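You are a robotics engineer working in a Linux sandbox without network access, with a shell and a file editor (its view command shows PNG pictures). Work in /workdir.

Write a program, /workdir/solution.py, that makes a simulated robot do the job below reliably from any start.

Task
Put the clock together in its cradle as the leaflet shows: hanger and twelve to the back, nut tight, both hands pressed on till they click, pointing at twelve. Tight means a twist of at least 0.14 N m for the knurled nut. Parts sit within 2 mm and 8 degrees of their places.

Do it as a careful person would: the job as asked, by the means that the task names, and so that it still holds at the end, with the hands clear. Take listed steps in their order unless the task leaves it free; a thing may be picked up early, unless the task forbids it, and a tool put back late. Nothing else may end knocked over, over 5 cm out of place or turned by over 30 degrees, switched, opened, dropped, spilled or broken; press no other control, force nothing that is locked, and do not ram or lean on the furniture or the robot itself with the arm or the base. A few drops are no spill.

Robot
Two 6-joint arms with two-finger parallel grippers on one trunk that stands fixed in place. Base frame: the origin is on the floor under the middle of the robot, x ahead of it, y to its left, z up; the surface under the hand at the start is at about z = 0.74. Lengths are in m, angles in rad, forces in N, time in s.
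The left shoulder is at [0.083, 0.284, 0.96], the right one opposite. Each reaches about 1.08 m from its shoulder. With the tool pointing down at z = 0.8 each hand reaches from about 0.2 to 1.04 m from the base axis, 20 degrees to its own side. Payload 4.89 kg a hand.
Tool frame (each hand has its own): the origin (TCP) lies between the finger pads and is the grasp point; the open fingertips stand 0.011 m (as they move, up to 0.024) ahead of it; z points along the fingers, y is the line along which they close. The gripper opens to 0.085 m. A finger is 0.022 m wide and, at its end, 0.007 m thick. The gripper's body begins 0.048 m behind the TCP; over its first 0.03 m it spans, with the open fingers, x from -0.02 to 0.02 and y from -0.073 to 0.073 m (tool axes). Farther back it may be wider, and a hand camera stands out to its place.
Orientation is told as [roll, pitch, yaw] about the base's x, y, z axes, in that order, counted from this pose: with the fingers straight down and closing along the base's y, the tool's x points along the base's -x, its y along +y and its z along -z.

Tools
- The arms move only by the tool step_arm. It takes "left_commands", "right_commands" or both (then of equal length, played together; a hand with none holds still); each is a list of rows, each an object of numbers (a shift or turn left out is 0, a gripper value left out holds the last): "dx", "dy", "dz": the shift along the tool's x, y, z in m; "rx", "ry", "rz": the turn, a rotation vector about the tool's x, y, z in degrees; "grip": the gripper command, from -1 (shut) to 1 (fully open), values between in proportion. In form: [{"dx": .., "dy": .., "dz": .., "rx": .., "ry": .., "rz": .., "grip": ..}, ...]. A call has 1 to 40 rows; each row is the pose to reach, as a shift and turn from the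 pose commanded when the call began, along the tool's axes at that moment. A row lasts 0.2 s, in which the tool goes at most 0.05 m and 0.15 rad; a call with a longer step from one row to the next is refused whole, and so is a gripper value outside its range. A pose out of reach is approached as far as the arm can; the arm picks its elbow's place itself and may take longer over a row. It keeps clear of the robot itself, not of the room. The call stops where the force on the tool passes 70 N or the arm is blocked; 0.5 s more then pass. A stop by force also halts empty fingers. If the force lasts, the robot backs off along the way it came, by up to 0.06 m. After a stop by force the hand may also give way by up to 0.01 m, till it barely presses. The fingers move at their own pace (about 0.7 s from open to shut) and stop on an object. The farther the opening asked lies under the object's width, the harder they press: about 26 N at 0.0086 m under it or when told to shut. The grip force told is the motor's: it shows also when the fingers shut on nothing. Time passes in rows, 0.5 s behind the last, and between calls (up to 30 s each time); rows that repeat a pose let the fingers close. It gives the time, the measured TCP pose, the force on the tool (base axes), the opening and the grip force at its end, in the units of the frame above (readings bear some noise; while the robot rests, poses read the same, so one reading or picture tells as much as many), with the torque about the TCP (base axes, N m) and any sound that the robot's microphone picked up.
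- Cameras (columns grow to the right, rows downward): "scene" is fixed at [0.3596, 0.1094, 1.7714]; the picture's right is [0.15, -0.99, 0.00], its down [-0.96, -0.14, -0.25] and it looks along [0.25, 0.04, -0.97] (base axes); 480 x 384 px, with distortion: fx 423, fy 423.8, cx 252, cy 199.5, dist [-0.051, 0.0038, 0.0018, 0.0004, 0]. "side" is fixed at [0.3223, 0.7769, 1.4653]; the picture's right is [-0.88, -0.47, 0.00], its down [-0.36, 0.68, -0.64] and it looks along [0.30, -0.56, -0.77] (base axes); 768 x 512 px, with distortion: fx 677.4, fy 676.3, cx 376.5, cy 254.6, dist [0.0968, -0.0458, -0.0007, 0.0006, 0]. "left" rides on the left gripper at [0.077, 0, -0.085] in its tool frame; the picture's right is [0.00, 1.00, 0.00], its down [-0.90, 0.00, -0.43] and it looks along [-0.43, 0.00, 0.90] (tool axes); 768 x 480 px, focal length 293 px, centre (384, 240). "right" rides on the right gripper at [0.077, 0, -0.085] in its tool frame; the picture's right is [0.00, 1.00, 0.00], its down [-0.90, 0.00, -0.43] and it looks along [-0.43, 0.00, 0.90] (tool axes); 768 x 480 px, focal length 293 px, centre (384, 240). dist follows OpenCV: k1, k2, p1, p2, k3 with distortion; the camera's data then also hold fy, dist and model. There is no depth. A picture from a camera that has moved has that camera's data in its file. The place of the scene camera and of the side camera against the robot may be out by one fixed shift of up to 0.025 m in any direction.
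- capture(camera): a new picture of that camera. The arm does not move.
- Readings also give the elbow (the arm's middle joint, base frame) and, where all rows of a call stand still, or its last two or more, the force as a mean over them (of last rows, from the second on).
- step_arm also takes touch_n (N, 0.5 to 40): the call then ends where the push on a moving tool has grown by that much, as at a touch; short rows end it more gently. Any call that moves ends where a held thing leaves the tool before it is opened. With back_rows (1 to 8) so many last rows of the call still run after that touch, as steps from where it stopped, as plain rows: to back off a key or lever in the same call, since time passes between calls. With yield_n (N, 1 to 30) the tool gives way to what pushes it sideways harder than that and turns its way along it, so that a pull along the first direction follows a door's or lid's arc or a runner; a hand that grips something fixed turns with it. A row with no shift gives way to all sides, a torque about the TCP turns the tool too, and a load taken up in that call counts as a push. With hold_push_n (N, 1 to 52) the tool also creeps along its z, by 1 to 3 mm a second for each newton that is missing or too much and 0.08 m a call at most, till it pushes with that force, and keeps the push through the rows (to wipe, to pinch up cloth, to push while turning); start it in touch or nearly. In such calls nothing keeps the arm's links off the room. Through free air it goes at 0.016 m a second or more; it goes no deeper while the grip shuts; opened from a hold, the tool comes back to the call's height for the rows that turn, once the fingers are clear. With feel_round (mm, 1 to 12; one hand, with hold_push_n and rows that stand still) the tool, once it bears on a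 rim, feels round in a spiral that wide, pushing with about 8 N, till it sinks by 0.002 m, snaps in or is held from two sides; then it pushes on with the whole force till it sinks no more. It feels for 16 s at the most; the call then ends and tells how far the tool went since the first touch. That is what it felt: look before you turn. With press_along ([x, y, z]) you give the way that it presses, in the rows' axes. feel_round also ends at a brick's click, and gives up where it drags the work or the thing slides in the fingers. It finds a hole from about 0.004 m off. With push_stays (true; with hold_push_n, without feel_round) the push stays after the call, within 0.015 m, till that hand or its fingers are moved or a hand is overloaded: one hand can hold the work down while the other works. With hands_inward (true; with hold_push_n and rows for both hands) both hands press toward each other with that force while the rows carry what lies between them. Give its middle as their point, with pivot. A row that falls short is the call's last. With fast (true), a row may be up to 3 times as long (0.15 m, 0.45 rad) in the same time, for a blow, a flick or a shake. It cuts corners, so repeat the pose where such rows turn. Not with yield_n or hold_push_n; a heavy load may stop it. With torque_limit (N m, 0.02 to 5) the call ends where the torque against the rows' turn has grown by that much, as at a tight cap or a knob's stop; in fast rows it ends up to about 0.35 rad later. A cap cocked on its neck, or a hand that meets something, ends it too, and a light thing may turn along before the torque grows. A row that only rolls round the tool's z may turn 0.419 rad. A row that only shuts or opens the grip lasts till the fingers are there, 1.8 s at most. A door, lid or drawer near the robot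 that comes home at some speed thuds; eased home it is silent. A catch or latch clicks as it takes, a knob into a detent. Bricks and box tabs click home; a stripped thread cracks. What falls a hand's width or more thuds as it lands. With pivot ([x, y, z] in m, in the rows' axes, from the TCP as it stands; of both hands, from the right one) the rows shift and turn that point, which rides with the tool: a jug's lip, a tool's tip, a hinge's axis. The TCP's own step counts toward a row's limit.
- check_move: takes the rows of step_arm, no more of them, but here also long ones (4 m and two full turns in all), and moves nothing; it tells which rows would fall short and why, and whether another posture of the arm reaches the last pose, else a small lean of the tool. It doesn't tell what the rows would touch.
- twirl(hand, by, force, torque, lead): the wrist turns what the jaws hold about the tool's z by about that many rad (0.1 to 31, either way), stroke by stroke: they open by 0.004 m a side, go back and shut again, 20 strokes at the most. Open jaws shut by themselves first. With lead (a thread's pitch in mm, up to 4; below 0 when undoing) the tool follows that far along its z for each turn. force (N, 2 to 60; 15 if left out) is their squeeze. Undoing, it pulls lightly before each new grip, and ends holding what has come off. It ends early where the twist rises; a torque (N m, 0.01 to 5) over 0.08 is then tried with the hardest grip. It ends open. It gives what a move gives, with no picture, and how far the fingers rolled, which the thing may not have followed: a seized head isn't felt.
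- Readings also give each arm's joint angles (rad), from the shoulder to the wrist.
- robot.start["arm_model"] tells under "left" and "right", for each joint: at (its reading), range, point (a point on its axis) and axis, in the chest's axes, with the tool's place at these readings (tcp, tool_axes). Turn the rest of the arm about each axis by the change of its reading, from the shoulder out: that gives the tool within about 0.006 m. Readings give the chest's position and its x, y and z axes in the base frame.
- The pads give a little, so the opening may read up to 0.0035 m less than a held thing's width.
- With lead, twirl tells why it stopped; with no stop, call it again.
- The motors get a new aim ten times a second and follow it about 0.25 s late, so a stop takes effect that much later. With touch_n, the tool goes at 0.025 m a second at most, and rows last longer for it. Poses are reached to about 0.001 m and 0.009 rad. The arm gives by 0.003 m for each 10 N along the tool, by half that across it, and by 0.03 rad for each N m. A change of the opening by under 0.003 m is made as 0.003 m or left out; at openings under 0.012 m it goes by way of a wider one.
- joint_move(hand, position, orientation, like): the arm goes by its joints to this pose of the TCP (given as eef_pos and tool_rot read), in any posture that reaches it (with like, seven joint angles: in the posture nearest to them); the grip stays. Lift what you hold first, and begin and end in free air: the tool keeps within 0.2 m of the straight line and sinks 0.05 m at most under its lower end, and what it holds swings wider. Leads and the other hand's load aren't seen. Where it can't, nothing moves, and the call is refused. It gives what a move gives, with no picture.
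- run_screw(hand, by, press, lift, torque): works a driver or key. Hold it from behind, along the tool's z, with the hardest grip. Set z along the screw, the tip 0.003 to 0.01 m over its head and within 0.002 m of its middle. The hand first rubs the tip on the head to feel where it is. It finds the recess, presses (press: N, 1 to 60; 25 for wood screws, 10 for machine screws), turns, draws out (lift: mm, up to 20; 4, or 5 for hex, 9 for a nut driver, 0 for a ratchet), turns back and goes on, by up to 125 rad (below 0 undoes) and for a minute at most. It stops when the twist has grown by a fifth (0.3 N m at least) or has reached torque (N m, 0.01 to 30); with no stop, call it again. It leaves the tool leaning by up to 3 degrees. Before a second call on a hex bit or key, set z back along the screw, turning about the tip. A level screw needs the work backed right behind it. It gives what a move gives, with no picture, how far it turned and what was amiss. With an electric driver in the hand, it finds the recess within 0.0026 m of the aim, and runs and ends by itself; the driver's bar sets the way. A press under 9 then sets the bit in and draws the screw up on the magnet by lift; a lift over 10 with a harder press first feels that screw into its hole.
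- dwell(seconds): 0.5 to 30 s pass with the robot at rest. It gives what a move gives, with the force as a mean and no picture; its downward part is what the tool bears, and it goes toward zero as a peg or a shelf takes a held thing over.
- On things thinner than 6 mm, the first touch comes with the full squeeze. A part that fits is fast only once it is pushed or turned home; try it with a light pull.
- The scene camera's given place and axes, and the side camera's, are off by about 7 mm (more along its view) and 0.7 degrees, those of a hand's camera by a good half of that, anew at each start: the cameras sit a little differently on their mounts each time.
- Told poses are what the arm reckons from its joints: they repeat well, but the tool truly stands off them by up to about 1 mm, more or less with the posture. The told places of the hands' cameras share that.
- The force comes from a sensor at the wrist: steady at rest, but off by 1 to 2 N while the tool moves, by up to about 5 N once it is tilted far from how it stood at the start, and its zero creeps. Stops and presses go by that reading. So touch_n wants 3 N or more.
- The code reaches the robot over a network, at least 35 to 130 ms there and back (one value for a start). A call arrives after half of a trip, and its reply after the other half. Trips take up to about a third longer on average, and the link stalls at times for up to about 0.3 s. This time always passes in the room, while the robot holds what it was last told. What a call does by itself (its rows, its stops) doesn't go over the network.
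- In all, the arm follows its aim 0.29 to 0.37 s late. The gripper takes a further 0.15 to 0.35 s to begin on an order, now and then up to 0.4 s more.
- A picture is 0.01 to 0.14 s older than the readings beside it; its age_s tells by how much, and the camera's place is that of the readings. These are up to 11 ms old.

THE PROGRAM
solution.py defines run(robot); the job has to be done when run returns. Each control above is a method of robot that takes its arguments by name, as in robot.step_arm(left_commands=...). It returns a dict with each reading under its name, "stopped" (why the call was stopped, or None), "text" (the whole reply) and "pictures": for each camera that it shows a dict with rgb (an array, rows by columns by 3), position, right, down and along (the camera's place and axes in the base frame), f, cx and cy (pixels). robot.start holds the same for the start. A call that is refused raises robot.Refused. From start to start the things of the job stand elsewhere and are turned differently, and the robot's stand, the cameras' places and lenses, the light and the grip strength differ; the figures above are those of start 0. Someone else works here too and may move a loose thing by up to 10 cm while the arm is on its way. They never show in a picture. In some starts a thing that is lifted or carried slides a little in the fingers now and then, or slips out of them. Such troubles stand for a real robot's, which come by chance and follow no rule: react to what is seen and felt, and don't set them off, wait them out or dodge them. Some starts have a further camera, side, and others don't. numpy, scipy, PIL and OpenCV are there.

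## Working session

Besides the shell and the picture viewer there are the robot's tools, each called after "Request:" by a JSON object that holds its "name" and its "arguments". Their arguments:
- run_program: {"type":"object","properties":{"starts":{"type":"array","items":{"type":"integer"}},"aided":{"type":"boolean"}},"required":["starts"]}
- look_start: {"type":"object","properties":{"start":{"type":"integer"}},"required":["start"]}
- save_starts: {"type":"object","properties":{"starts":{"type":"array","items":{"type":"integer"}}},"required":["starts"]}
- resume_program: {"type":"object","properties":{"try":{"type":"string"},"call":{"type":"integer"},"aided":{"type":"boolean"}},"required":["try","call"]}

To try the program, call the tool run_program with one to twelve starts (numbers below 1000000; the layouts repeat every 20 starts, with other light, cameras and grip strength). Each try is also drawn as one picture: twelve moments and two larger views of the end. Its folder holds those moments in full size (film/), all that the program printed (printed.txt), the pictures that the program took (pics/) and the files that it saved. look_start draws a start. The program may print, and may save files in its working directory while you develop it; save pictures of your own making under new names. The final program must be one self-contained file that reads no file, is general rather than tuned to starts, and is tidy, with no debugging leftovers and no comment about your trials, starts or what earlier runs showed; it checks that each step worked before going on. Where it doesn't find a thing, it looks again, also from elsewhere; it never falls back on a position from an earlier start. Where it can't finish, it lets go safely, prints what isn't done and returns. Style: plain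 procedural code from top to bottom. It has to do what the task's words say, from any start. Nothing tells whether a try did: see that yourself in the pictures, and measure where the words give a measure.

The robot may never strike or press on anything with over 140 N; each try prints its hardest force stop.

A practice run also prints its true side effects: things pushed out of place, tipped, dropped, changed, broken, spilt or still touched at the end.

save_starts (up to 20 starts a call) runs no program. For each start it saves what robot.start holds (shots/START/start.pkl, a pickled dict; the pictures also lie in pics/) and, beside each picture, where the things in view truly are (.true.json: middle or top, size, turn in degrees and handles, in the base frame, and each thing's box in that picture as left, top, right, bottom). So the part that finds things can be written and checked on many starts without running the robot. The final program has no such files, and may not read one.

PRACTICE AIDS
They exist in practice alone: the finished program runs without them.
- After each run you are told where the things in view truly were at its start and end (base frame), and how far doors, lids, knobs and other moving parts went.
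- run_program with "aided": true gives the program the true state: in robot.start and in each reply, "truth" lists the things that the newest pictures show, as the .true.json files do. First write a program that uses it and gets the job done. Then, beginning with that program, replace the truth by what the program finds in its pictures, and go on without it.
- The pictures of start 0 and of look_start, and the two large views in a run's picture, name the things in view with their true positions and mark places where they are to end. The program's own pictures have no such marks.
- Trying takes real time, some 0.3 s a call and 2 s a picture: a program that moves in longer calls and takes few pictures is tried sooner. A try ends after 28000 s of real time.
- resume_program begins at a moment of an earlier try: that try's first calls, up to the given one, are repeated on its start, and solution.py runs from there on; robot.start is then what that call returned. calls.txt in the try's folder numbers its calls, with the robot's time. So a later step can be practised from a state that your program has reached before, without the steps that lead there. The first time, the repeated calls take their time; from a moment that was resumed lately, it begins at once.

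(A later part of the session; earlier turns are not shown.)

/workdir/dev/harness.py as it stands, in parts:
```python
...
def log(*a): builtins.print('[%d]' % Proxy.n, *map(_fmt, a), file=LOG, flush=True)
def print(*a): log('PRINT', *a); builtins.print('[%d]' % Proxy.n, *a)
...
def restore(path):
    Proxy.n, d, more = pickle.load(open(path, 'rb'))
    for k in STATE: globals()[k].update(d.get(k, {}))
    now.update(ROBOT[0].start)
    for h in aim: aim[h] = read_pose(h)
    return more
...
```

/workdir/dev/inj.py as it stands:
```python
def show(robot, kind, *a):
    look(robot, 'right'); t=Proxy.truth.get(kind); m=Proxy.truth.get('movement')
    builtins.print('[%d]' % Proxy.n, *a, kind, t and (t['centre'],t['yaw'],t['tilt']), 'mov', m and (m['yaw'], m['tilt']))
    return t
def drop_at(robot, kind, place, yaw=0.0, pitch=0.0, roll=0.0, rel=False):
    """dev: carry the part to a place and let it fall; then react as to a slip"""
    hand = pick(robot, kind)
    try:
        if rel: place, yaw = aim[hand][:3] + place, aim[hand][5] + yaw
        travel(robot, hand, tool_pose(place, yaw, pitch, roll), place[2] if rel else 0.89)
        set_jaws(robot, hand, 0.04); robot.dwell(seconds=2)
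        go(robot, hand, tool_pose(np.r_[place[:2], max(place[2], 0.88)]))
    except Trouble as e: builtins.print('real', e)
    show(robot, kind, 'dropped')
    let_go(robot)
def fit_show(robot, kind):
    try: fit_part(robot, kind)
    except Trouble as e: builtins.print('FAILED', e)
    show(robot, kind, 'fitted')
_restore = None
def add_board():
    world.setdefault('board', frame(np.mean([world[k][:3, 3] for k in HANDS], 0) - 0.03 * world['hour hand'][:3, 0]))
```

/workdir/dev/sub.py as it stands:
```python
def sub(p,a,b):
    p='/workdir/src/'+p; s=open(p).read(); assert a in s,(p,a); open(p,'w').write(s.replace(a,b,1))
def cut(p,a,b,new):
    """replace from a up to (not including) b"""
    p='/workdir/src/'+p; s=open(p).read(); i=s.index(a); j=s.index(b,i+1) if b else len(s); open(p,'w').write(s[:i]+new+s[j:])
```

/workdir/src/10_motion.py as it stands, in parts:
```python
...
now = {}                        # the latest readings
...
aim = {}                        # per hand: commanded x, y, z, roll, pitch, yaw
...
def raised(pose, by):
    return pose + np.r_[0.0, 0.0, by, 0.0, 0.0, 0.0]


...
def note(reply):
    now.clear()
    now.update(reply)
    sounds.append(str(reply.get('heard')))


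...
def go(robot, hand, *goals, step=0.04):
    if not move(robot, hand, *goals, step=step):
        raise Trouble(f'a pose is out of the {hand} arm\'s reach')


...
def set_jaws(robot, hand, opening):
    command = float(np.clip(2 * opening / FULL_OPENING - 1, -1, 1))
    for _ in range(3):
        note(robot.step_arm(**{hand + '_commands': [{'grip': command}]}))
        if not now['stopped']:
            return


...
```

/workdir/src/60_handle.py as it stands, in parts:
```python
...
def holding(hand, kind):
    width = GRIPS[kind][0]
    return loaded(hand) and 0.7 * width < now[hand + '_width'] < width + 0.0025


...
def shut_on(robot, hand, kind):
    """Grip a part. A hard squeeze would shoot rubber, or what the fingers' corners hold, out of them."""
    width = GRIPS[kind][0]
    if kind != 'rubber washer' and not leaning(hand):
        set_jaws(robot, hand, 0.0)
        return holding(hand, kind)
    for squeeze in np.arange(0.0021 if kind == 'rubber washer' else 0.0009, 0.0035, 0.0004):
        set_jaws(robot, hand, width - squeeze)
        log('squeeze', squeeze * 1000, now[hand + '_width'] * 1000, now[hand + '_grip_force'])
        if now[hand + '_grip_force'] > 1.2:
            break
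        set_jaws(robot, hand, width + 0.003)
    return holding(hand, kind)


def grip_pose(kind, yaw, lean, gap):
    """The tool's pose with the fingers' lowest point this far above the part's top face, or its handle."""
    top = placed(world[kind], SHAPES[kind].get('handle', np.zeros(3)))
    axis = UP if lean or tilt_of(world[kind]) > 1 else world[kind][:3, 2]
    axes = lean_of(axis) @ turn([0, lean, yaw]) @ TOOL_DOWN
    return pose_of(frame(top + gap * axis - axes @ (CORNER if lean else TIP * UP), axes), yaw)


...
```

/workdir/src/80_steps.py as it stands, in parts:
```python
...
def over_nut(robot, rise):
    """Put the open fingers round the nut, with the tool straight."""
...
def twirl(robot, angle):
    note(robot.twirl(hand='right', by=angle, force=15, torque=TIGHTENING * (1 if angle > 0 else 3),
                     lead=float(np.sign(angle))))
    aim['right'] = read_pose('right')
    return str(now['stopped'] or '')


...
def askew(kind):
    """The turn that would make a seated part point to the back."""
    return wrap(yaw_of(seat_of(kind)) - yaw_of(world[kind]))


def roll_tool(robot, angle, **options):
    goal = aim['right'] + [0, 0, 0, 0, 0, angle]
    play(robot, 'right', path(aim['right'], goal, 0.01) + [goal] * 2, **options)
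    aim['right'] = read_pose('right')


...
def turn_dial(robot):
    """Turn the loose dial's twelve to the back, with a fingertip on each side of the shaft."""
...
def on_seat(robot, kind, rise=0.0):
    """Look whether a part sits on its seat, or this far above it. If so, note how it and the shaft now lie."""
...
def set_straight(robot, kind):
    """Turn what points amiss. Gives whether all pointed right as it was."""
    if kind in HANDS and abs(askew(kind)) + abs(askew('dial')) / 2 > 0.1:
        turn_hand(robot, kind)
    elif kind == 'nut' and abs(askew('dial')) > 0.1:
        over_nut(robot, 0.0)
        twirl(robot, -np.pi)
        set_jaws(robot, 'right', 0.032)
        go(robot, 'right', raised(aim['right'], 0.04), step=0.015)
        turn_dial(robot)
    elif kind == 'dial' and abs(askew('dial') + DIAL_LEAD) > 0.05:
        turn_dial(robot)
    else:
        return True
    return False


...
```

```bash
cd /workdir; cat > dev/e.py <<'E'
from sub import *
cut('60_handle.py',"    for squeeze in np.arange","\n\ndef grip_pose","""    for squeeze in np.arange(0.0017 if kind == 'rubber washer' else 0.0009, 0.0035, 0.0004):
        set_jaws(robot, hand, width + 0.003)
        set_jaws(robot, hand, width - squeeze)
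        log('squeeze', squeeze * 1000, now[hand + '_width'] * 1000, now[hand + '_grip_force'])
        if now[hand + '_grip_force'] > 1.2:
            return holding(hand, kind) and now[hand + '_grip_force'] < 12
    return False
""")
sub('80_steps.py',"abs(askew(kind)) + abs(askew('dial')) / 2 > 0.1:","abs(askew(kind)) > 0.055:")
sub('80_steps.py',"kind == 'nut' and abs(askew('dial')) > 0.1:","kind == 'nut' and abs(askew('dial')) > 0.09:")
E
python3 dev/e.py; cat > dev/r2.py <<'E'
def main(robot):
    global carry, DIAL_LEAD
    restore('/workdir/runs/042_start35/cp_hour_hand.pkl')
    show(robot, 'dial', 'before'); 
    over_nut(robot, 0.0); set_jaws(robot, 'right', 0.0); note(robot.dwell(seconds=1)); m0 = now['right_moment'][2]
    out = []
    for i in range(16):
        roll_tool(robot, np.radians(1.5)); aim['right'][5] = np.radians(1.5 * (i + 1)); out.append('%.1f:%.3f' % (np.degrees(now['right_tool_rot'][2]), now['right_moment'][2] - m0))
    builtins.print('undo', *out)
    set_jaws(robot, 'right', 0.032); go(robot, 'right', raised(aim['right'], 0.04))
    over_nut(robot, 0.0); twirl(robot, -np.pi); set_jaws(robot, 'right', 0.032); go(robot, 'right', raised(aim['right'], 0.04))
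    on_seat(robot, 'nut'); show(robot, 'dial', 'loosened')
    DIAL_LEAD = 0.3; turn_dial(robot); DIAL_LEAD = 0.065
    on_seat(robot, 'nut'); show(robot, 'dial', 'turned amiss')
    carry = lambda robot, kind: None
    fit_show(robot, 'nut'); show(robot, 'dial', 'end')
E
dev/build.sh "dev/inj.py dev/r2.py"
```

```text
built
```

Request:
{"name": "resume_program", "arguments": {"try": "042_start35", "call": 256, "aided": true}}

```text
start 35: the program ran to its end; ended at 820 s after 147 calls; force stops 0; side effects: none; picture: runs/060_start35/film.png
truly, at the start (base frame, m): clock movement middle [0.743, 0.03, 0.763], turned -95.0 degrees; rubber washer middle [0.557, -0.087, 0.756], turned -101.0 degrees; poured clock face middle [0.606, 0.312, 0.818], turned -41.0 degrees; brass washer middle [0.547, -0.141, 0.756], turned -101.0 degrees; knurled nut middle [0.622, -0.355, 0.744], turned 87.0 degrees; hour hand middle [0.659, -0.133, 0.758], turned -101.0 degrees; minute hand middle [0.658, -0.194, 0.758], turned -101.0 degrees; dial rest middle [0.606, 0.312, 0.777], turned -69.0 degrees; clock parts board middle [0.613, -0.154, 0.747], turned -101.0 degrees
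truly, at the end (base frame, m): clock movement middle [0.696, 0.12, 0.825], turned -88.0 degrees; rubber washer middle [0.685, 0.12, 0.819], turned -120.0 degrees; poured clock face middle [0.685, 0.121, 0.823], turned -73.0 degrees; brass washer middle [0.685, 0.121, 0.827], turned -117.0 degrees; knurled nut middle [0.685, 0.12, 0.831], turned -137.0 degrees; hour hand middle [0.659, -0.133, 0.758], turned -101.0 degrees; minute hand middle [0.658, -0.194, 0.758], turned -101.0 degrees; dial rest middle [0.606, 0.312, 0.777], turned -69.0 degrees; leaflet middle [0.922, 0.004, 0.873], turned -91.0 degrees; clock parts board middle [0.613, -0.154, 0.747], turned -101.0 degrees
[257] before dial ([0.685, 0.12, 0.823], -89.0, 0) mov (-89.0, 0)
undo 1.5:-0.040 3.0:-0.060 4.5:-0.090 6.0:-0.080 7.4:-0.070 8.9:-0.080 10.4:-0.050 11.8:-0.090 13.2:-0.060 15.0:-0.060 16.4:-0.040 17.9:-0.040 19.3:-0.060 20.8:-0.050 22.3:-0.050 23.8:-0.020
[294] loosened dial ([0.685, 0.12, 0.823], -84.0, 0) mov (-88.0, 0)
[308] turned amiss dial ([0.685, 0.121, 0.823], -73.0, 0) mov (-88.0, 0)
[331] The nut did not sit right.
[341] With the nut: a pose is out of the right arm's reach.
[351] With the nut: a pose is out of the right arm's reach.
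[361] With the nut: a pose is out of the right arm's reach.
[371] With the nut: a pose is out of the right arm's reach.
[381] With the nut: a pose is out of the right arm's reach.
[391] With the nut: a pose is out of the right arm's reach.
[401] With the nut: a pose is out of the right arm's reach.
FAILED the nut could not be fitted
[402] fitted nut ([0.685, 0.12, 0.831], -137.0, 0) mov (-88.0, 0)
[403] end dial ([0.685, 0.121, 0.823], -73.0, 0) mov (-88.0, 0)
```

```bash
cd /workdir; awk '$1>=308 && $1<=343' runs/060_start35/trace.txt | sed "s/{'by.*}//" | cut -c1-190; grep -E "miss" runs/060_start35/log.txt | head; awk '$1>=256 && $1<=266' runs/060_start35/trace.txt | cut -c1-120
```

```text
309 step_arm r t692 p[684.7 120.  905.6] r[ -0.1  -0.1 -57.3] F[ 0.1  0.2 -0.5] w31.5 g0  | 
310 step_arm r t695 p[685.5 119.3 886.2] r[-0.1  0.1 -0.2] F[ 0.2  0.3 -0.2] w31.5 g0  | 
311 step_arm r t697 p[684.6 120.1 856.2] r[-0.1  0.1 -0.2] F[ 0.   0.4 -0.1] w31.5 g0  | 
312 twirl r t723 p[685.1 120.  856. ] r[ 0.2  0.  30.2] F[-0.1  0.3 -0.7] w31.5 g0  | fingers rolled: 3.508 strokes: 4 stopped: the twist at the wrist rose to the torque asked for
313 step_arm r t724 p[685.  119.8 896. ] r[ 0.2  0.  30.2] F[ 0.2  0.4 -0.6] w31.5 g0  | 
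314 step_arm r t726 p[685.  119.8 896. ] r[ 0.2  0.  30.2] F[ 0.5  0.4 -0.5] w50.4 g0  | 
315 step_arm r t728 p[685.3 119.9 905. ] r[ 0.2 -0.1 57.4] F[ 0.1  0.  -0.7] w50.4 g0  | 
317 step_arm r t730 p[685.3 119.9 904.9] r[-0.2  0.3  0. ] F[ 0.   0.5 -0.7] w50.4 g0  | 
319 step_arm r t733 p[685.5 119.9 905. ] r[  0.1   0.  -57.5] F[ 0.1  0.3 -0.3] w50.4 g0  | 
321 step_arm r t735 p[685.5 119.9 905. ] r[  0.1   0.  -57.5] F[ 0.1  0.2 -0.5] w31.5 g0  | 
322 step_arm r t738 p[685.2 119.9 883.5] r[0.  0.1 0. ] F[ 0.   0.1 -0.3] w31.5 g0  | 
323 step_arm r t739 p[685.  119.7 853.8] r[0.1 0.1 0. ] F[ 0.2 -0.2 -0.6] w31.5 g0  | 
324 twirl r t751 p[685.2 119.9 855.2] r[  0.1   0.1 180. ] F[ 0.   0.  -0.6] w31.5 g0  | fingers rolled: -3.142 strokes: 2
325 step_arm r t752 p[685.2 119.9 855.3] r[  0.1   0.1 180. ] F[ 0.  -0.1 -0.6] w31.5 g0  | 
326 step_arm r t754 p[685.  119.9 895.1] r[  0.1   0.1 180. ] F[-0.3  0.4 -0.9] w31.5 g0  | 
327 step_arm r t755 p[685.  119.9 895. ] r[  0.1   0.1 180. ] F[-0.2  0.2 -1.1] w44.4 g0  | 
328 step_arm r t757 p[684.2 120.6 894. ] r[   0.2    0.1 -153.1] F[-0.3 -0.1 -0.3] w44.4 g0  | 
329 step_arm r t758 p[684.1 122.2 893.9] r[   0.2    0.1 -153.2] F[ 0.   0.4 -0.5] w44.4 g0  | 
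330 step_arm r t758 p[683.4 122.6 893.8] r[   0.6    0.3 -152.7] F[ 0.   0.  -0.5] w44.4 g0 {'touch_n': 4.0} | 
331 step_arm r t760 p[683.3 122.6 943.3] r[   0.6    0.3 -152.7] F[-0.1  0.5 -0.8] w44.4 g0  | 
332 step_arm r t762 p[683.3 122.5 943.3] r[   0.6    0.3 -152.7] F[-0.2  0.5 -0.9] w50.4 g0  | 
333 step_arm r t763 p[683.3 122.5 943.3] r[   0.6    0.3 -152.7] F[ 0.1  0.5 -0.9] w50.4 g0  | 
335 step_arm r t764 p[682.5 123.1 943.3] r[   0.6    0.3 -152.7] F[-0.1  0.2 -0.6] w50.4 g0  | 
337 step_arm r t765 p[682.4 124.6 943.4] r[   0.6    0.3 -152.7] F[ 0.2  0.2 -0.8] w50.4 g0  | 
339 step_arm r t767 p[682.5 124.5 943.6] r[   0.6    0.3 -152.7] F[-0.1  0.3 -1. ] w32.5 g0  | 
340 step_arm r t768 p[681.8 125.4 943.4] r[   0.6    0.3 -152.7] F[ 0.1  0.1 -0.9] w32.5 g0  | 
341 step_arm r t769 p[681.5 125.6 942.4] r[   1.3    0.1 -152.2] F[ 0.1  0.1 -0.1] w32.5 g0  | 
342 step_arm r t770 p[681.5 125.5 942.5] r[   1.3    0.1 -152.2] F[ 0.   0.3 -0.1] w50.4 g0  | 
343 step_arm r t772 p[680.8 126.1 942.2] r[   1.3    0.1 -152.2] F[ 0.2  0.1 -0.3] w50.4 g0  | 
[299] miss right [ 0.  -0.3 -4.3 -2.  -2.   1. ]
[328] miss right [   -0.5     0.      9.1     4.      2.  -2769.4]
[329] miss right [   -0.6     1.6     9.      4.      2.  -2771.4]
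[333] miss right [   -1.8     2.7    38.7    10.      5.  -1665. ]
[335] miss right [   -2.6     3.3    38.7    10.      5.  -2665. ]
[337] miss right [   -2.7     4.8    38.8    10.      5.  -3665. ]
[340] miss right [   -3.3     5.3    57.2    10.      5.  -2665. ]
[341] miss right [   -3.6     5.5    86.2    23.      2.  -2656. ]
[343] miss right [   -4.3     6.     36.9    23.      2.  -1656. ]
[345] miss right [   -3.9     6.7    37.3    23.      2.  -2656. ]
258 step_arm r t608 p[685.3 120.6 904.5] r[ 0.  -0.2 57.1] F[ 0.1  0.1 -0.7] w32.5 g0  | 
259 step_arm r t611 p[685.1 120.3 883.8] r[-0.1  0.3  0. ] F[ 0.3  0.  -0.3] w32.5 g0  | 
260 step_arm r t613 p[684.9 120.1 854.3] r[-0.1  0.3  0.1] F[ 0.1  0.3 -0.1] w32.5 g0  | 
261 step_arm r t614 p[685.  120.  854.5] r[-0.4 -0.1  0.1] F[0.1 0.  0.4] w20.3 g30  | 
262 dwell r t616 p[684.9 120.1 854.5] r[-0.4 -0.1  0.1] F[0.2 0.1 0.4] w20.3 g30 {'seconds': 1} | 
263 step_arm r t617 p[684.9 120.  854.5] r[-0.4 -0.1  1.5] F[ 0.   0.4 -0.4] w20.3 g30  | 
264 step_arm r t618 p[684.9 120.  854.5] r[-0.4 -0.1  3. ] F[-0.5 -0.3 -0.3] w20.3 g30  | 
265 step_arm r t620 p[685.  120.  854.5] r[-0.3 -0.2  4.5] F[-0.2  0.2  2. ] w20.3 g30  | 
266 step_arm r t621 p[684.9 120.  854.5] r[-0.3 -0.2  6. ] F[-0.6  0.4 -0.4] w20.3 g30  | 
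```

```bash
cd /workdir && wc -l src/* && cat dev/r2.py && cat dev/inj.py && cat dev/build.sh
```

```text
    5 src/00_head.txt
  180 src/10_motion.py
   55 src/20_camera.py
  145 src/30_shapes.py
  167 src/40_vision.py
   31 src/45_calibrate.py
  102 src/48_measure.py
  121 src/50_find.py
  348 src/60_handle.py
  159 src/70_dial.py
  238 src/80_steps.py
 1551 total
def main(robot):
    global carry, DIAL_LEAD
    restore('/workdir/runs/042_start35/cp_hour_hand.pkl')
    show(robot, 'dial', 'before'); 
    over_nut(robot, 0.0); set_jaws(robot, 'right', 0.0); note(robot.dwell(seconds=1)); m0 = now['right_moment'][2]
    out = []
    for i in range(16):
        roll_tool(robot, np.radians(1.5)); aim['right'][5] = np.radians(1.5 * (i + 1)); out.append('%.1f:%.3f' % (np.degrees(now['right_tool_rot'][2]), now['right_moment'][2] - m0))
    builtins.print('undo', *out)
    set_jaws(robot, 'right', 0.032); go(robot, 'right', raised(aim['right'], 0.04))
    over_nut(robot, 0.0); twirl(robot, -np.pi); set_jaws(robot, 'right', 0.032); go(robot, 'right', raised(aim['right'], 0.04))
    on_seat(robot, 'nut'); show(robot, 'dial', 'loosened')
    DIAL_LEAD = 0.3; turn_dial(robot); DIAL_LEAD = 0.065
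    on_seat(robot, 'nut'); show(robot, 'dial', 'turned amiss')
    carry = lambda robot, kind: None
    fit_show(robot, 'nut'); show(robot, 'dial', 'end')
def show(robot, kind, *a):
    look(robot, 'right'); t=Proxy.truth.get(kind); m=Proxy.truth.get('movement')
    builtins.print('[%d]' % Proxy.n, *a, kind, t and (t['centre'],t['yaw'],t['tilt']), 'mov', m and (m['yaw'], m['tilt']))
    return t
def drop_at(robot, kind, place, yaw=0.0, pitch=0.0, roll=0.0, rel=False):
    """dev: carry the part to a place and let it fall; then react as to a slip"""
    hand = pick(robot, kind)
    try:
        if rel: place, yaw = aim[hand][:3] + place, aim[hand][5] + yaw
        travel(robot, hand, tool_pose(place, yaw, pitch, roll), place[2] if rel else 0.89)
        set_jaws(robot, hand, 0.04); robot.dwell(seconds=2)
        go(robot, hand, tool_pose(np.r_[place[:2], max(place[2], 0.88)]))
    except Trouble as e: builtins.print('real', e)
    show(robot, kind, 'dropped')
    let_go(robot)
def fit_show(robot, kind):
    try: fit_part(robot, kind)
    except Trouble as e: builtins.print('FAILED', e)
    show(robot, kind, 'fitted')
_restore = None
def add_board():
    world.setdefault('board', frame(np.mean([world[k][:3, 3] for k in HANDS], 0) - 0.03 * world['hour hand'][:3, 0]))
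#!/bin/bash
# build.sh [main.py] : dev build
cd /workdir; (cat src/[1-8]*.py $1; cat dev/harness.py) > solution.py; python3 -m py_compile solution.py && echo built
```

```bash
cd /workdir && cat src/00_head.txt src/10_motion.py src/80_steps.py
```

```text
"""Put a clock together in its cradle: movement, rubber washer, dial, brass washer, nut, hour hand, minute hand.

The hand cameras find each part by its colours and measure it by its edges. Each step is checked by sight, touch or
sound, and is begun anew from what is seen if it did not work.
"""
import cv2
import numpy as np
from scipy.optimize import least_squares
from scipy.spatial.transform import Rotation

UP = np.array([0.0, 0.0, 1.0])
TOOL_DOWN = np.diag([-1.0, 1.0, -1.0])
FULL_OPENING = 0.085
TIP = 0.0241                    # fingertips ahead of the TCP, jaws half shut or less
WRIST = 0.242                   # behind the TCP
GIVE = 0.00055                  # how far the arm's aim lies beyond the tool for each N of a push
TRAVEL_HEIGHT = 0.92
BASES = {'left': np.array([0.06, 0.42]), 'right': np.array([0.06, -0.42])}
PARKING = {'left': np.array([0.4, 0.66, 1.06, 0, 0, 0]), 'right': np.array([0.4, -0.6, 1.06, 0, 0, 0])}
CAMERA_PLACE = np.array([0.077, 0.0, -0.085])
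CAMERA_AXES = np.array([[0.0, -0.90283, -0.43], [1.0, 0.0, 0.0], [0.0, -0.43, 0.90283]])

now = {}                        # the latest readings
sounds = []                     # what the microphone has picked up
aim = {}                        # per hand: commanded x, y, z, roll, pitch, yaw
mount = {}                      # per hand: the camera's shift and turn off its told mount
balance = {}                    # per hand: colour gains that make the table grey
world = {}                      # per part: its pose when last seen
carried = {}                    # per hand that holds a part: the part's name and its pose in the tool's frame


class Trouble(Exception):
    """A step that could not be done."""


def wrap(angle):
    return (angle + np.pi) % (2 * np.pi) - np.pi


def unit(vector):
    return vector / np.maximum(np.linalg.norm(vector, axis=-1, keepdims=True), 1e-12)


def heading(angle):
    return np.array([np.cos(angle), np.sin(angle), 0.0])


def turn(rpy):
    return Rotation.from_euler('xyz', rpy).as_matrix()


def tool_axes(pose):
    return turn(pose[3:]) @ TOOL_DOWN


def tool_pose(place, yaw=0.0, pitch=0.0, roll=0.0):
    return np.r_[place, roll, pitch, yaw]


def raised(pose, by):
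    return pose + np.r_[0.0, 0.0, by, 0.0, 0.0, 0.0]


def backed(pose, by):
    return pose - np.r_[by * tool_axes(pose)[:, 2], 0.0, 0.0, 0.0]


def bearing(hand, place):
    """Direction and distance of a place from the arm's base."""
    out = place[:2] - BASES[hand]
    return np.arctan2(out[1], out[0]), np.linalg.norm(out)


def read_pose(hand):
    pose = np.r_[now[hand + '_eef_pos'], now[hand + '_tool_rot']]
    if hand in aim:
        pose[5] = aim[hand][5] + wrap(pose[5] - aim[hand][5])
    return pose


def path(start, goal, step):
    count = max(np.linalg.norm(goal[:3] - start[:3]) / step, np.abs(goal[3:] - start[3:]).sum() / 0.14, 1)
    return list(np.linspace(start, goal, int(np.ceil(count)) + 1)[1:])


def rows_for(hand, poses):
    axes = tool_axes(aim[hand])
    rows = []
    for pose in poses:
        shift = axes.T @ (pose[:3] - aim[hand][:3])
        twist = Rotation.from_matrix(axes.T @ tool_axes(pose)).as_rotvec(degrees=True)
        rows.append(dict(zip(('dx', 'dy', 'dz', 'rx', 'ry', 'rz'), map(float, [*shift, *twist]))))
    return rows


def note(reply):
    now.clear()
    now.update(reply)
    sounds.append(str(reply.get('heard')))


def play(robot, hand, poses, **options):
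    """Run the tool through these poses, as far as it gets. Gives the reason for a stop, or None."""
    for first in range(0, len(poses), 20):
        part = poses[first:first + 20]
        note(robot.step_arm(**{hand + '_commands': rows_for(hand, part)}, **options))
        aim[hand] = part[-1].copy()
        miss = read_pose(hand) - aim[hand]
        if now['stopped'] or np.linalg.norm(miss[:3]) > 0.005 or np.abs(miss[3:]).max() > 0.05:
            aim[hand] += miss
            break
    return now['stopped']


def move(robot, hand, *goals, step=0.04):
    """Move through free air by way of these poses and come to rest. Gives whether the last was reached."""
    for route in (goals, goals[-1:]):
        poses = [aim[hand]]
        for goal in route:
            poses += path(poses[-1], goal, step)
        stop = play(robot, hand, poses[1:] + [poses[-1]] * 2)
        if stop and (hand in carried or 'left the tool' not in stop):
            raise Trouble(f'the {hand} arm stopped: {stop}')
        miss = read_pose(hand) - goals[-1]
        if np.linalg.norm(miss[:3]) < 0.0015 and np.abs(miss[3:]).max() < 0.02:
            aim[hand] += 0.4 * miss
            return True
        log('miss', hand, miss * 1000)
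        aim[hand] = read_pose(hand)
        if np.linalg.norm(miss[:3]) > 0.03:
            break
    return False


def go(robot, hand, *goals, step=0.04):
    if not move(robot, hand, *goals, step=step):
        raise Trouble(f'a pose is out of the {hand} arm\'s reach')


def within_reach(hand, pose):
    """The pose, drawn toward the arm's base if the arm is too short for it."""
    ahead, distance = bearing(hand, backed(pose, WRIST))
    reach = 0.893 - 0.3 * (pose[2] - 0.92) - 0.04 * abs(pose[4])
    return pose - np.r_[max(0.0, distance - reach) * heading(ahead), 0.0, 0.0, 0.0]


def travel(robot, hand, goal, height=TRAVEL_HEIGHT):
    """Go up, across and down to a pose. Gives whether it was reached."""
    if np.linalg.norm(goal[:2] - aim[hand][:2]) < 0.003:
        return move(robot, hand, goal)
    ends = [raised(pose, max(0.0, height - pose[2])) for pose in (aim[hand], goal)]
    return move(robot, hand, *(within_reach(hand, pose) for pose in (ends[0], *path(*ends, 0.04))), goal)


def park(robot, hand):
    if np.linalg.norm(aim[hand][:3] - PARKING[hand][:3]) > 0.03:
        travel(robot, hand, PARKING[hand], 1.0)


def approach(robot, hand, goal, touch=4.0, step=0.004):
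    """Go straight toward a pose till something is felt. Gives whether something was."""
    return play(robot, hand, path(aim[hand], goal, step) + [goal], touch_n=touch) is not None


def push(robot, hand, force, **options):
    """Bear down along the fingers with this force."""
    play(robot, hand, [aim[hand]] * 10, hold_push_n=force, **options)
    aim[hand] = backed(read_pose(hand), -GIVE * force)


def set_jaws(robot, hand, opening):
    command = float(np.clip(2 * opening / FULL_OPENING - 1, -1, 1))
    for _ in range(3):
        note(robot.step_arm(**{hand + '_commands': [{'grip': command}]}))
        if not now['stopped']:
            return


def look(robot, hand):
    picture = robot.capture(camera=hand)['pictures'][hand]
    axes = np.column_stack([picture['right'], picture['down'], picture['along']])
    return {'hand': hand, 'rgb': np.asarray(picture['rgb']), 'f': picture['f'],
            'centre': np.array([picture['cx'], picture['cy']]), 'opening': now[hand + '_width'],
            'place': np.array(now[hand + '_eef_pos']),
            'axes': Rotation.from_matrix(axes @ CAMERA_AXES.T).as_matrix()}


TIGHTENING = 0.2                # N m


def clicked(kind):
    """Whether this hand, and any under it, have clicked on and not popped off again."""
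    heard = ' '.join(sounds)
    return heard.count('snap') + heard.count('click') - heard.count('pop') > HANDS.index(kind)


def carry(robot, kind):
    """Take a part from wherever it lies to the cradle, and leave it there."""
    if kind == 'dial':
        return carry_dial(robot)
    try:
        hand = pick(robot, kind)
    except Trouble:
        if kind != 'movement' or kind in world:
            raise
        hand = pick(robot, 'fallen movement')
    set_down(robot, hand, kind)
    world[kind] = seat_of(kind)
    release(robot, hand)


def over_nut(robot, rise):
    """Put the open fingers round the nut, with the tool straight."""
    pose = tool_pose(seat_of('nut')[:3, 3] + (TIP - 0.0052 + rise) * UP)
    if aim['right'][2] > pose[2] + 0.01:
        set_jaws(robot, 'right', 0.032)
        travel(robot, 'right', raised(pose, 0.03))
    go(robot, 'right', pose, step=0.01)


def twirl(robot, angle):
    note(robot.twirl(hand='right', by=angle, force=15, torque=TIGHTENING * (1 if angle > 0 else 3),
                     lead=float(np.sign(angle))))
    aim['right'] = read_pose('right')
    return str(now['stopped'] or '')


def tighten_nut(robot):
    """Run the nut down turn by turn till it resists."""
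    for turns in range(12):
        over_nut(robot, 0.0 if turns else 0.002)
        stop = twirl(robot, 2 * np.pi)
        if stop:
            break
    go(robot, 'right', raised(aim['right'], 0.04), step=0.015)
    if 'torque' not in stop:
        raise Trouble('the nut does not come tight')


def tap_down(robot, kind):
    """Stroke down the bush with a fingertip on each side of it, so that no washer hangs there."""
    seat = seat_of(kind)
    set_jaws(robot, 'right', 0.012)
    for yaw in (0.8, -0.8):
        pose = tool_pose(seat[:3, 3] + (TIP + 0.001) * UP, yaw)
        travel(robot, 'right', raised(pose, 0.035))
        touched = approach(robot, 'right', pose, touch=8.0)
        log('tap', touched, (read_pose('right') - pose) * 1000)
        go(robot, 'right', raised(pose, 0.035), step=0.015)
        if not touched:
            return


def press_hand(robot, kind):
    """Press on a hand's hub with the fingertips, one on each side of the pin, till it clicks."""
    seat = seat_of(kind)
    pose = tool_pose(seat[:3, 3] + TIP * UP, yaw_of(seat))
    set_jaws(robot, 'right', 0.008)
    travel(robot, 'right', raised(pose, 0.015))
    approach(robot, 'right', raised(pose, -0.002))
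    for force in (18.0, 26.0, 34.0):
        if not clicked(kind):
            push(robot, 'right', force)
    go(robot, 'right', raised(aim['right'], 0.05), step=0.015)
    if not clicked(kind):
        raise Trouble(f'the {kind} did not click')


def askew(kind):
    """The turn that would make a seated part point to the back."""
    return wrap(yaw_of(seat_of(kind)) - yaw_of(world[kind]))


def roll_tool(robot, angle, **options):
    goal = aim['right'] + [0, 0, 0, 0, 0, angle]
    play(robot, 'right', path(aim['right'], goal, 0.01) + [goal] * 2, **options)
    aim['right'] = read_pose('right')


def turn_hand(robot, kind):
    """Take a seated hand by its hub and turn it to twelve."""
    pose = tool_pose(world[kind][:3, 3] + (TIP - 0.005) * UP, wrap(2 * yaw_of(world[kind])) / 2 + HUB_FLATS)
    set_jaws(robot, 'right', 0.024)
    travel(robot, 'right', raised(pose, 0.02))
    if not approach(robot, 'right', pose) and shut_on(robot, 'right', kind):
        roll_tool(robot, askew(kind), torque_limit=0.15)
    set_jaws(robot, 'right', 0.024)
    go(robot, 'right', raised(aim['right'], 0.04), step=0.015)


def turn_dial(robot):
    """Turn the loose dial's twelve to the back, with a fingertip on each side of the shaft."""
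    angle = askew('dial') + DIAL_LEAD
    pose = tool_pose(world['dial'][:3, 3] + TIP * UP, -angle / 2)
    set_jaws(robot, 'right', 0.044)
    travel(robot, 'right', raised(pose, 0.035))
    if approach(robot, 'right', raised(pose, -0.005)):
        roll_tool(robot, angle, hold_push_n=8.0)
    go(robot, 'right', raised(aim['right'], 0.05), step=0.015)


def on_seat(robot, kind, rise=0.0):
    """Look whether a part sits on its seat, or this far above it. If so, note how it and the shaft now lie."""
    seat, shape = frame(rise * UP) @ seat_of(kind), SHAPES[kind]
    set_jaws(robot, 'right', 0.05)
    views = views_from_above(robot, 'right', seat[:3, 3], 0.11 if kind in ('movement', 'dial') else 0.07, (1.0, 0.0, -1.0))
    if kind == 'rubber washer':
        return rubber_shows(views, seat)
    pose, support = refine(views, kind, orient(views, kind, seat))
    colour = agreement(views, shape['cues'][:1], pose[None, :3, 3], pose[None, :3, :3])[0]
    off = pose[:3, 3] - seat[:3, 3]
    log('on seat', kind, pose, 'off', off * 1000, 'support', support, 'colour', colour)
    keep(kind, views[-1], pose)
    if min(support, colour) < 0.4 or np.linalg.norm(off[:2]) > 0.003 or abs(off[2]) > 0.0022 or tilt_of(pose) > 0.11:
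        return False
    if kind == 'movement' and abs(wrap(yaw_of(pose) - yaw_of(seat))) > 0.1:
        return False
    world[kind] = pose
    if kind in ('brass washer', 'nut') and not rise:
        world['movement'][2, 3] += off[2]
    if kind in HANDS:
        world['movement'][:2, 3] = pose[:2, 3]
    else:
        posts = [(radius, max(low, SEATS.get(kind, 0.0) + rise + 0.001), high) for radius, low, high in SHAFT]
        world['movement'] = fit(views, [], posts, world['movement'], [0.001] * 2 + [1e-5] * 4)[0]
    if kind == 'nut':
        world['dial'] = refine(views, 'dial', orient(views, 'dial', world['dial']))[0]
        log('dial', world['dial'])
    log('shaft', world['movement'])
    return True


def arrived(robot, kind):
    """Whether a part has got to its place, fastened or not."""
    if kind in WASHERS:
        tap_down(robot, kind)
    return any(on_seat(robot, kind, rise) for rise in {0.0, STAND_OFF.get(kind, 0.0)})


def let_go(robot):
    """Put back whatever is held, and lift the empty fingers clear."""
    for hand in list(carried):
        kind = carried[hand][0]
        note(robot.dwell(seconds=1.0))
        if loaded(hand):
            put_down(robot, hand)
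        else:
            world[kind] = frame(np.r_[read_pose(hand)[:2], LOW])
            del carried[hand]
    if abs(aim['right'][3]) > 1:
        set_jaws(robot, 'right', 0.024)
        approach(robot, 'right', backed(aim['right'], 0.04), touch=8.0)
        turn_tool_down(robot)
    for hand in aim:
        if aim[hand][2] < 0.88:
            move(robot, hand, raised(aim[hand], TRAVEL_HEIGHT - aim[hand][2]))


def set_straight(robot, kind):
    """Turn what points amiss. Gives whether all pointed right as it was."""
    if kind in HANDS and abs(askew(kind)) > 0.055:
        turn_hand(robot, kind)
    elif kind == 'nut' and abs(askew('dial')) > 0.09:
        over_nut(robot, 0.0)
        twirl(robot, -np.pi)
        set_jaws(robot, 'right', 0.032)
        go(robot, 'right', raised(aim['right'], 0.04), step=0.015)
        turn_dial(robot)
    elif kind == 'dial' and abs(askew('dial') + DIAL_LEAD) > 0.05:
        turn_dial(robot)
    else:
        return True
    return False


def fit_part(robot, kind):
    """Bring a part, fasten it and check it. After a mishap, begin anew from what is seen."""
    if kind not in HANDS[1:]:
        sounds.clear()
    for attempt in range(8):
        try:
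            let_go(robot)
            if not (attempt and arrived(robot, kind)):
                carry(robot, kind)
            if kind in WASHERS:
                tap_down(robot, kind)
            elif kind == 'nut':
                tighten_nut(robot)
            elif kind in HANDS and not clicked(kind):
                press_hand(robot, kind)
            if on_seat(robot, kind) and set_straight(robot, kind):
                return
            print(f'The {kind} did not sit right.')
        except (Trouble, robot.Refused) as trouble:
            print(f'With the {kind}: {trouble}.')
    raise Trouble(f'the {kind} could not be fitted')


def run(robot):
    note(robot.start)
    for state in (aim, world, carried):
        state.clear()
    for hand in BASES:
        aim[hand], mount[hand] = read_pose(hand), np.zeros(6)
        set_balance(hand, [look(robot, hand)])
    steps = list(STEPS)
    try:
        find_parts(robot)
        calibrate_camera(robot, 'right', 'rubber washer')
        calibrate_camera(robot, 'left', 'dial')
        while steps:
            checkpoint(steps[0])
            fit_part(robot, steps[0])
            steps.pop(0)
        print('The clock is put together.')
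    except (Trouble, robot.Refused) as trouble:
        print(f'Not done: {", ".join(steps)} ({trouble}).')
    try:
        let_go(robot)
        for hand in BASES:
            park(robot, hand)
    except (Trouble, robot.Refused) as trouble:
        print(f'The arms could not be parked ({trouble}).')
```

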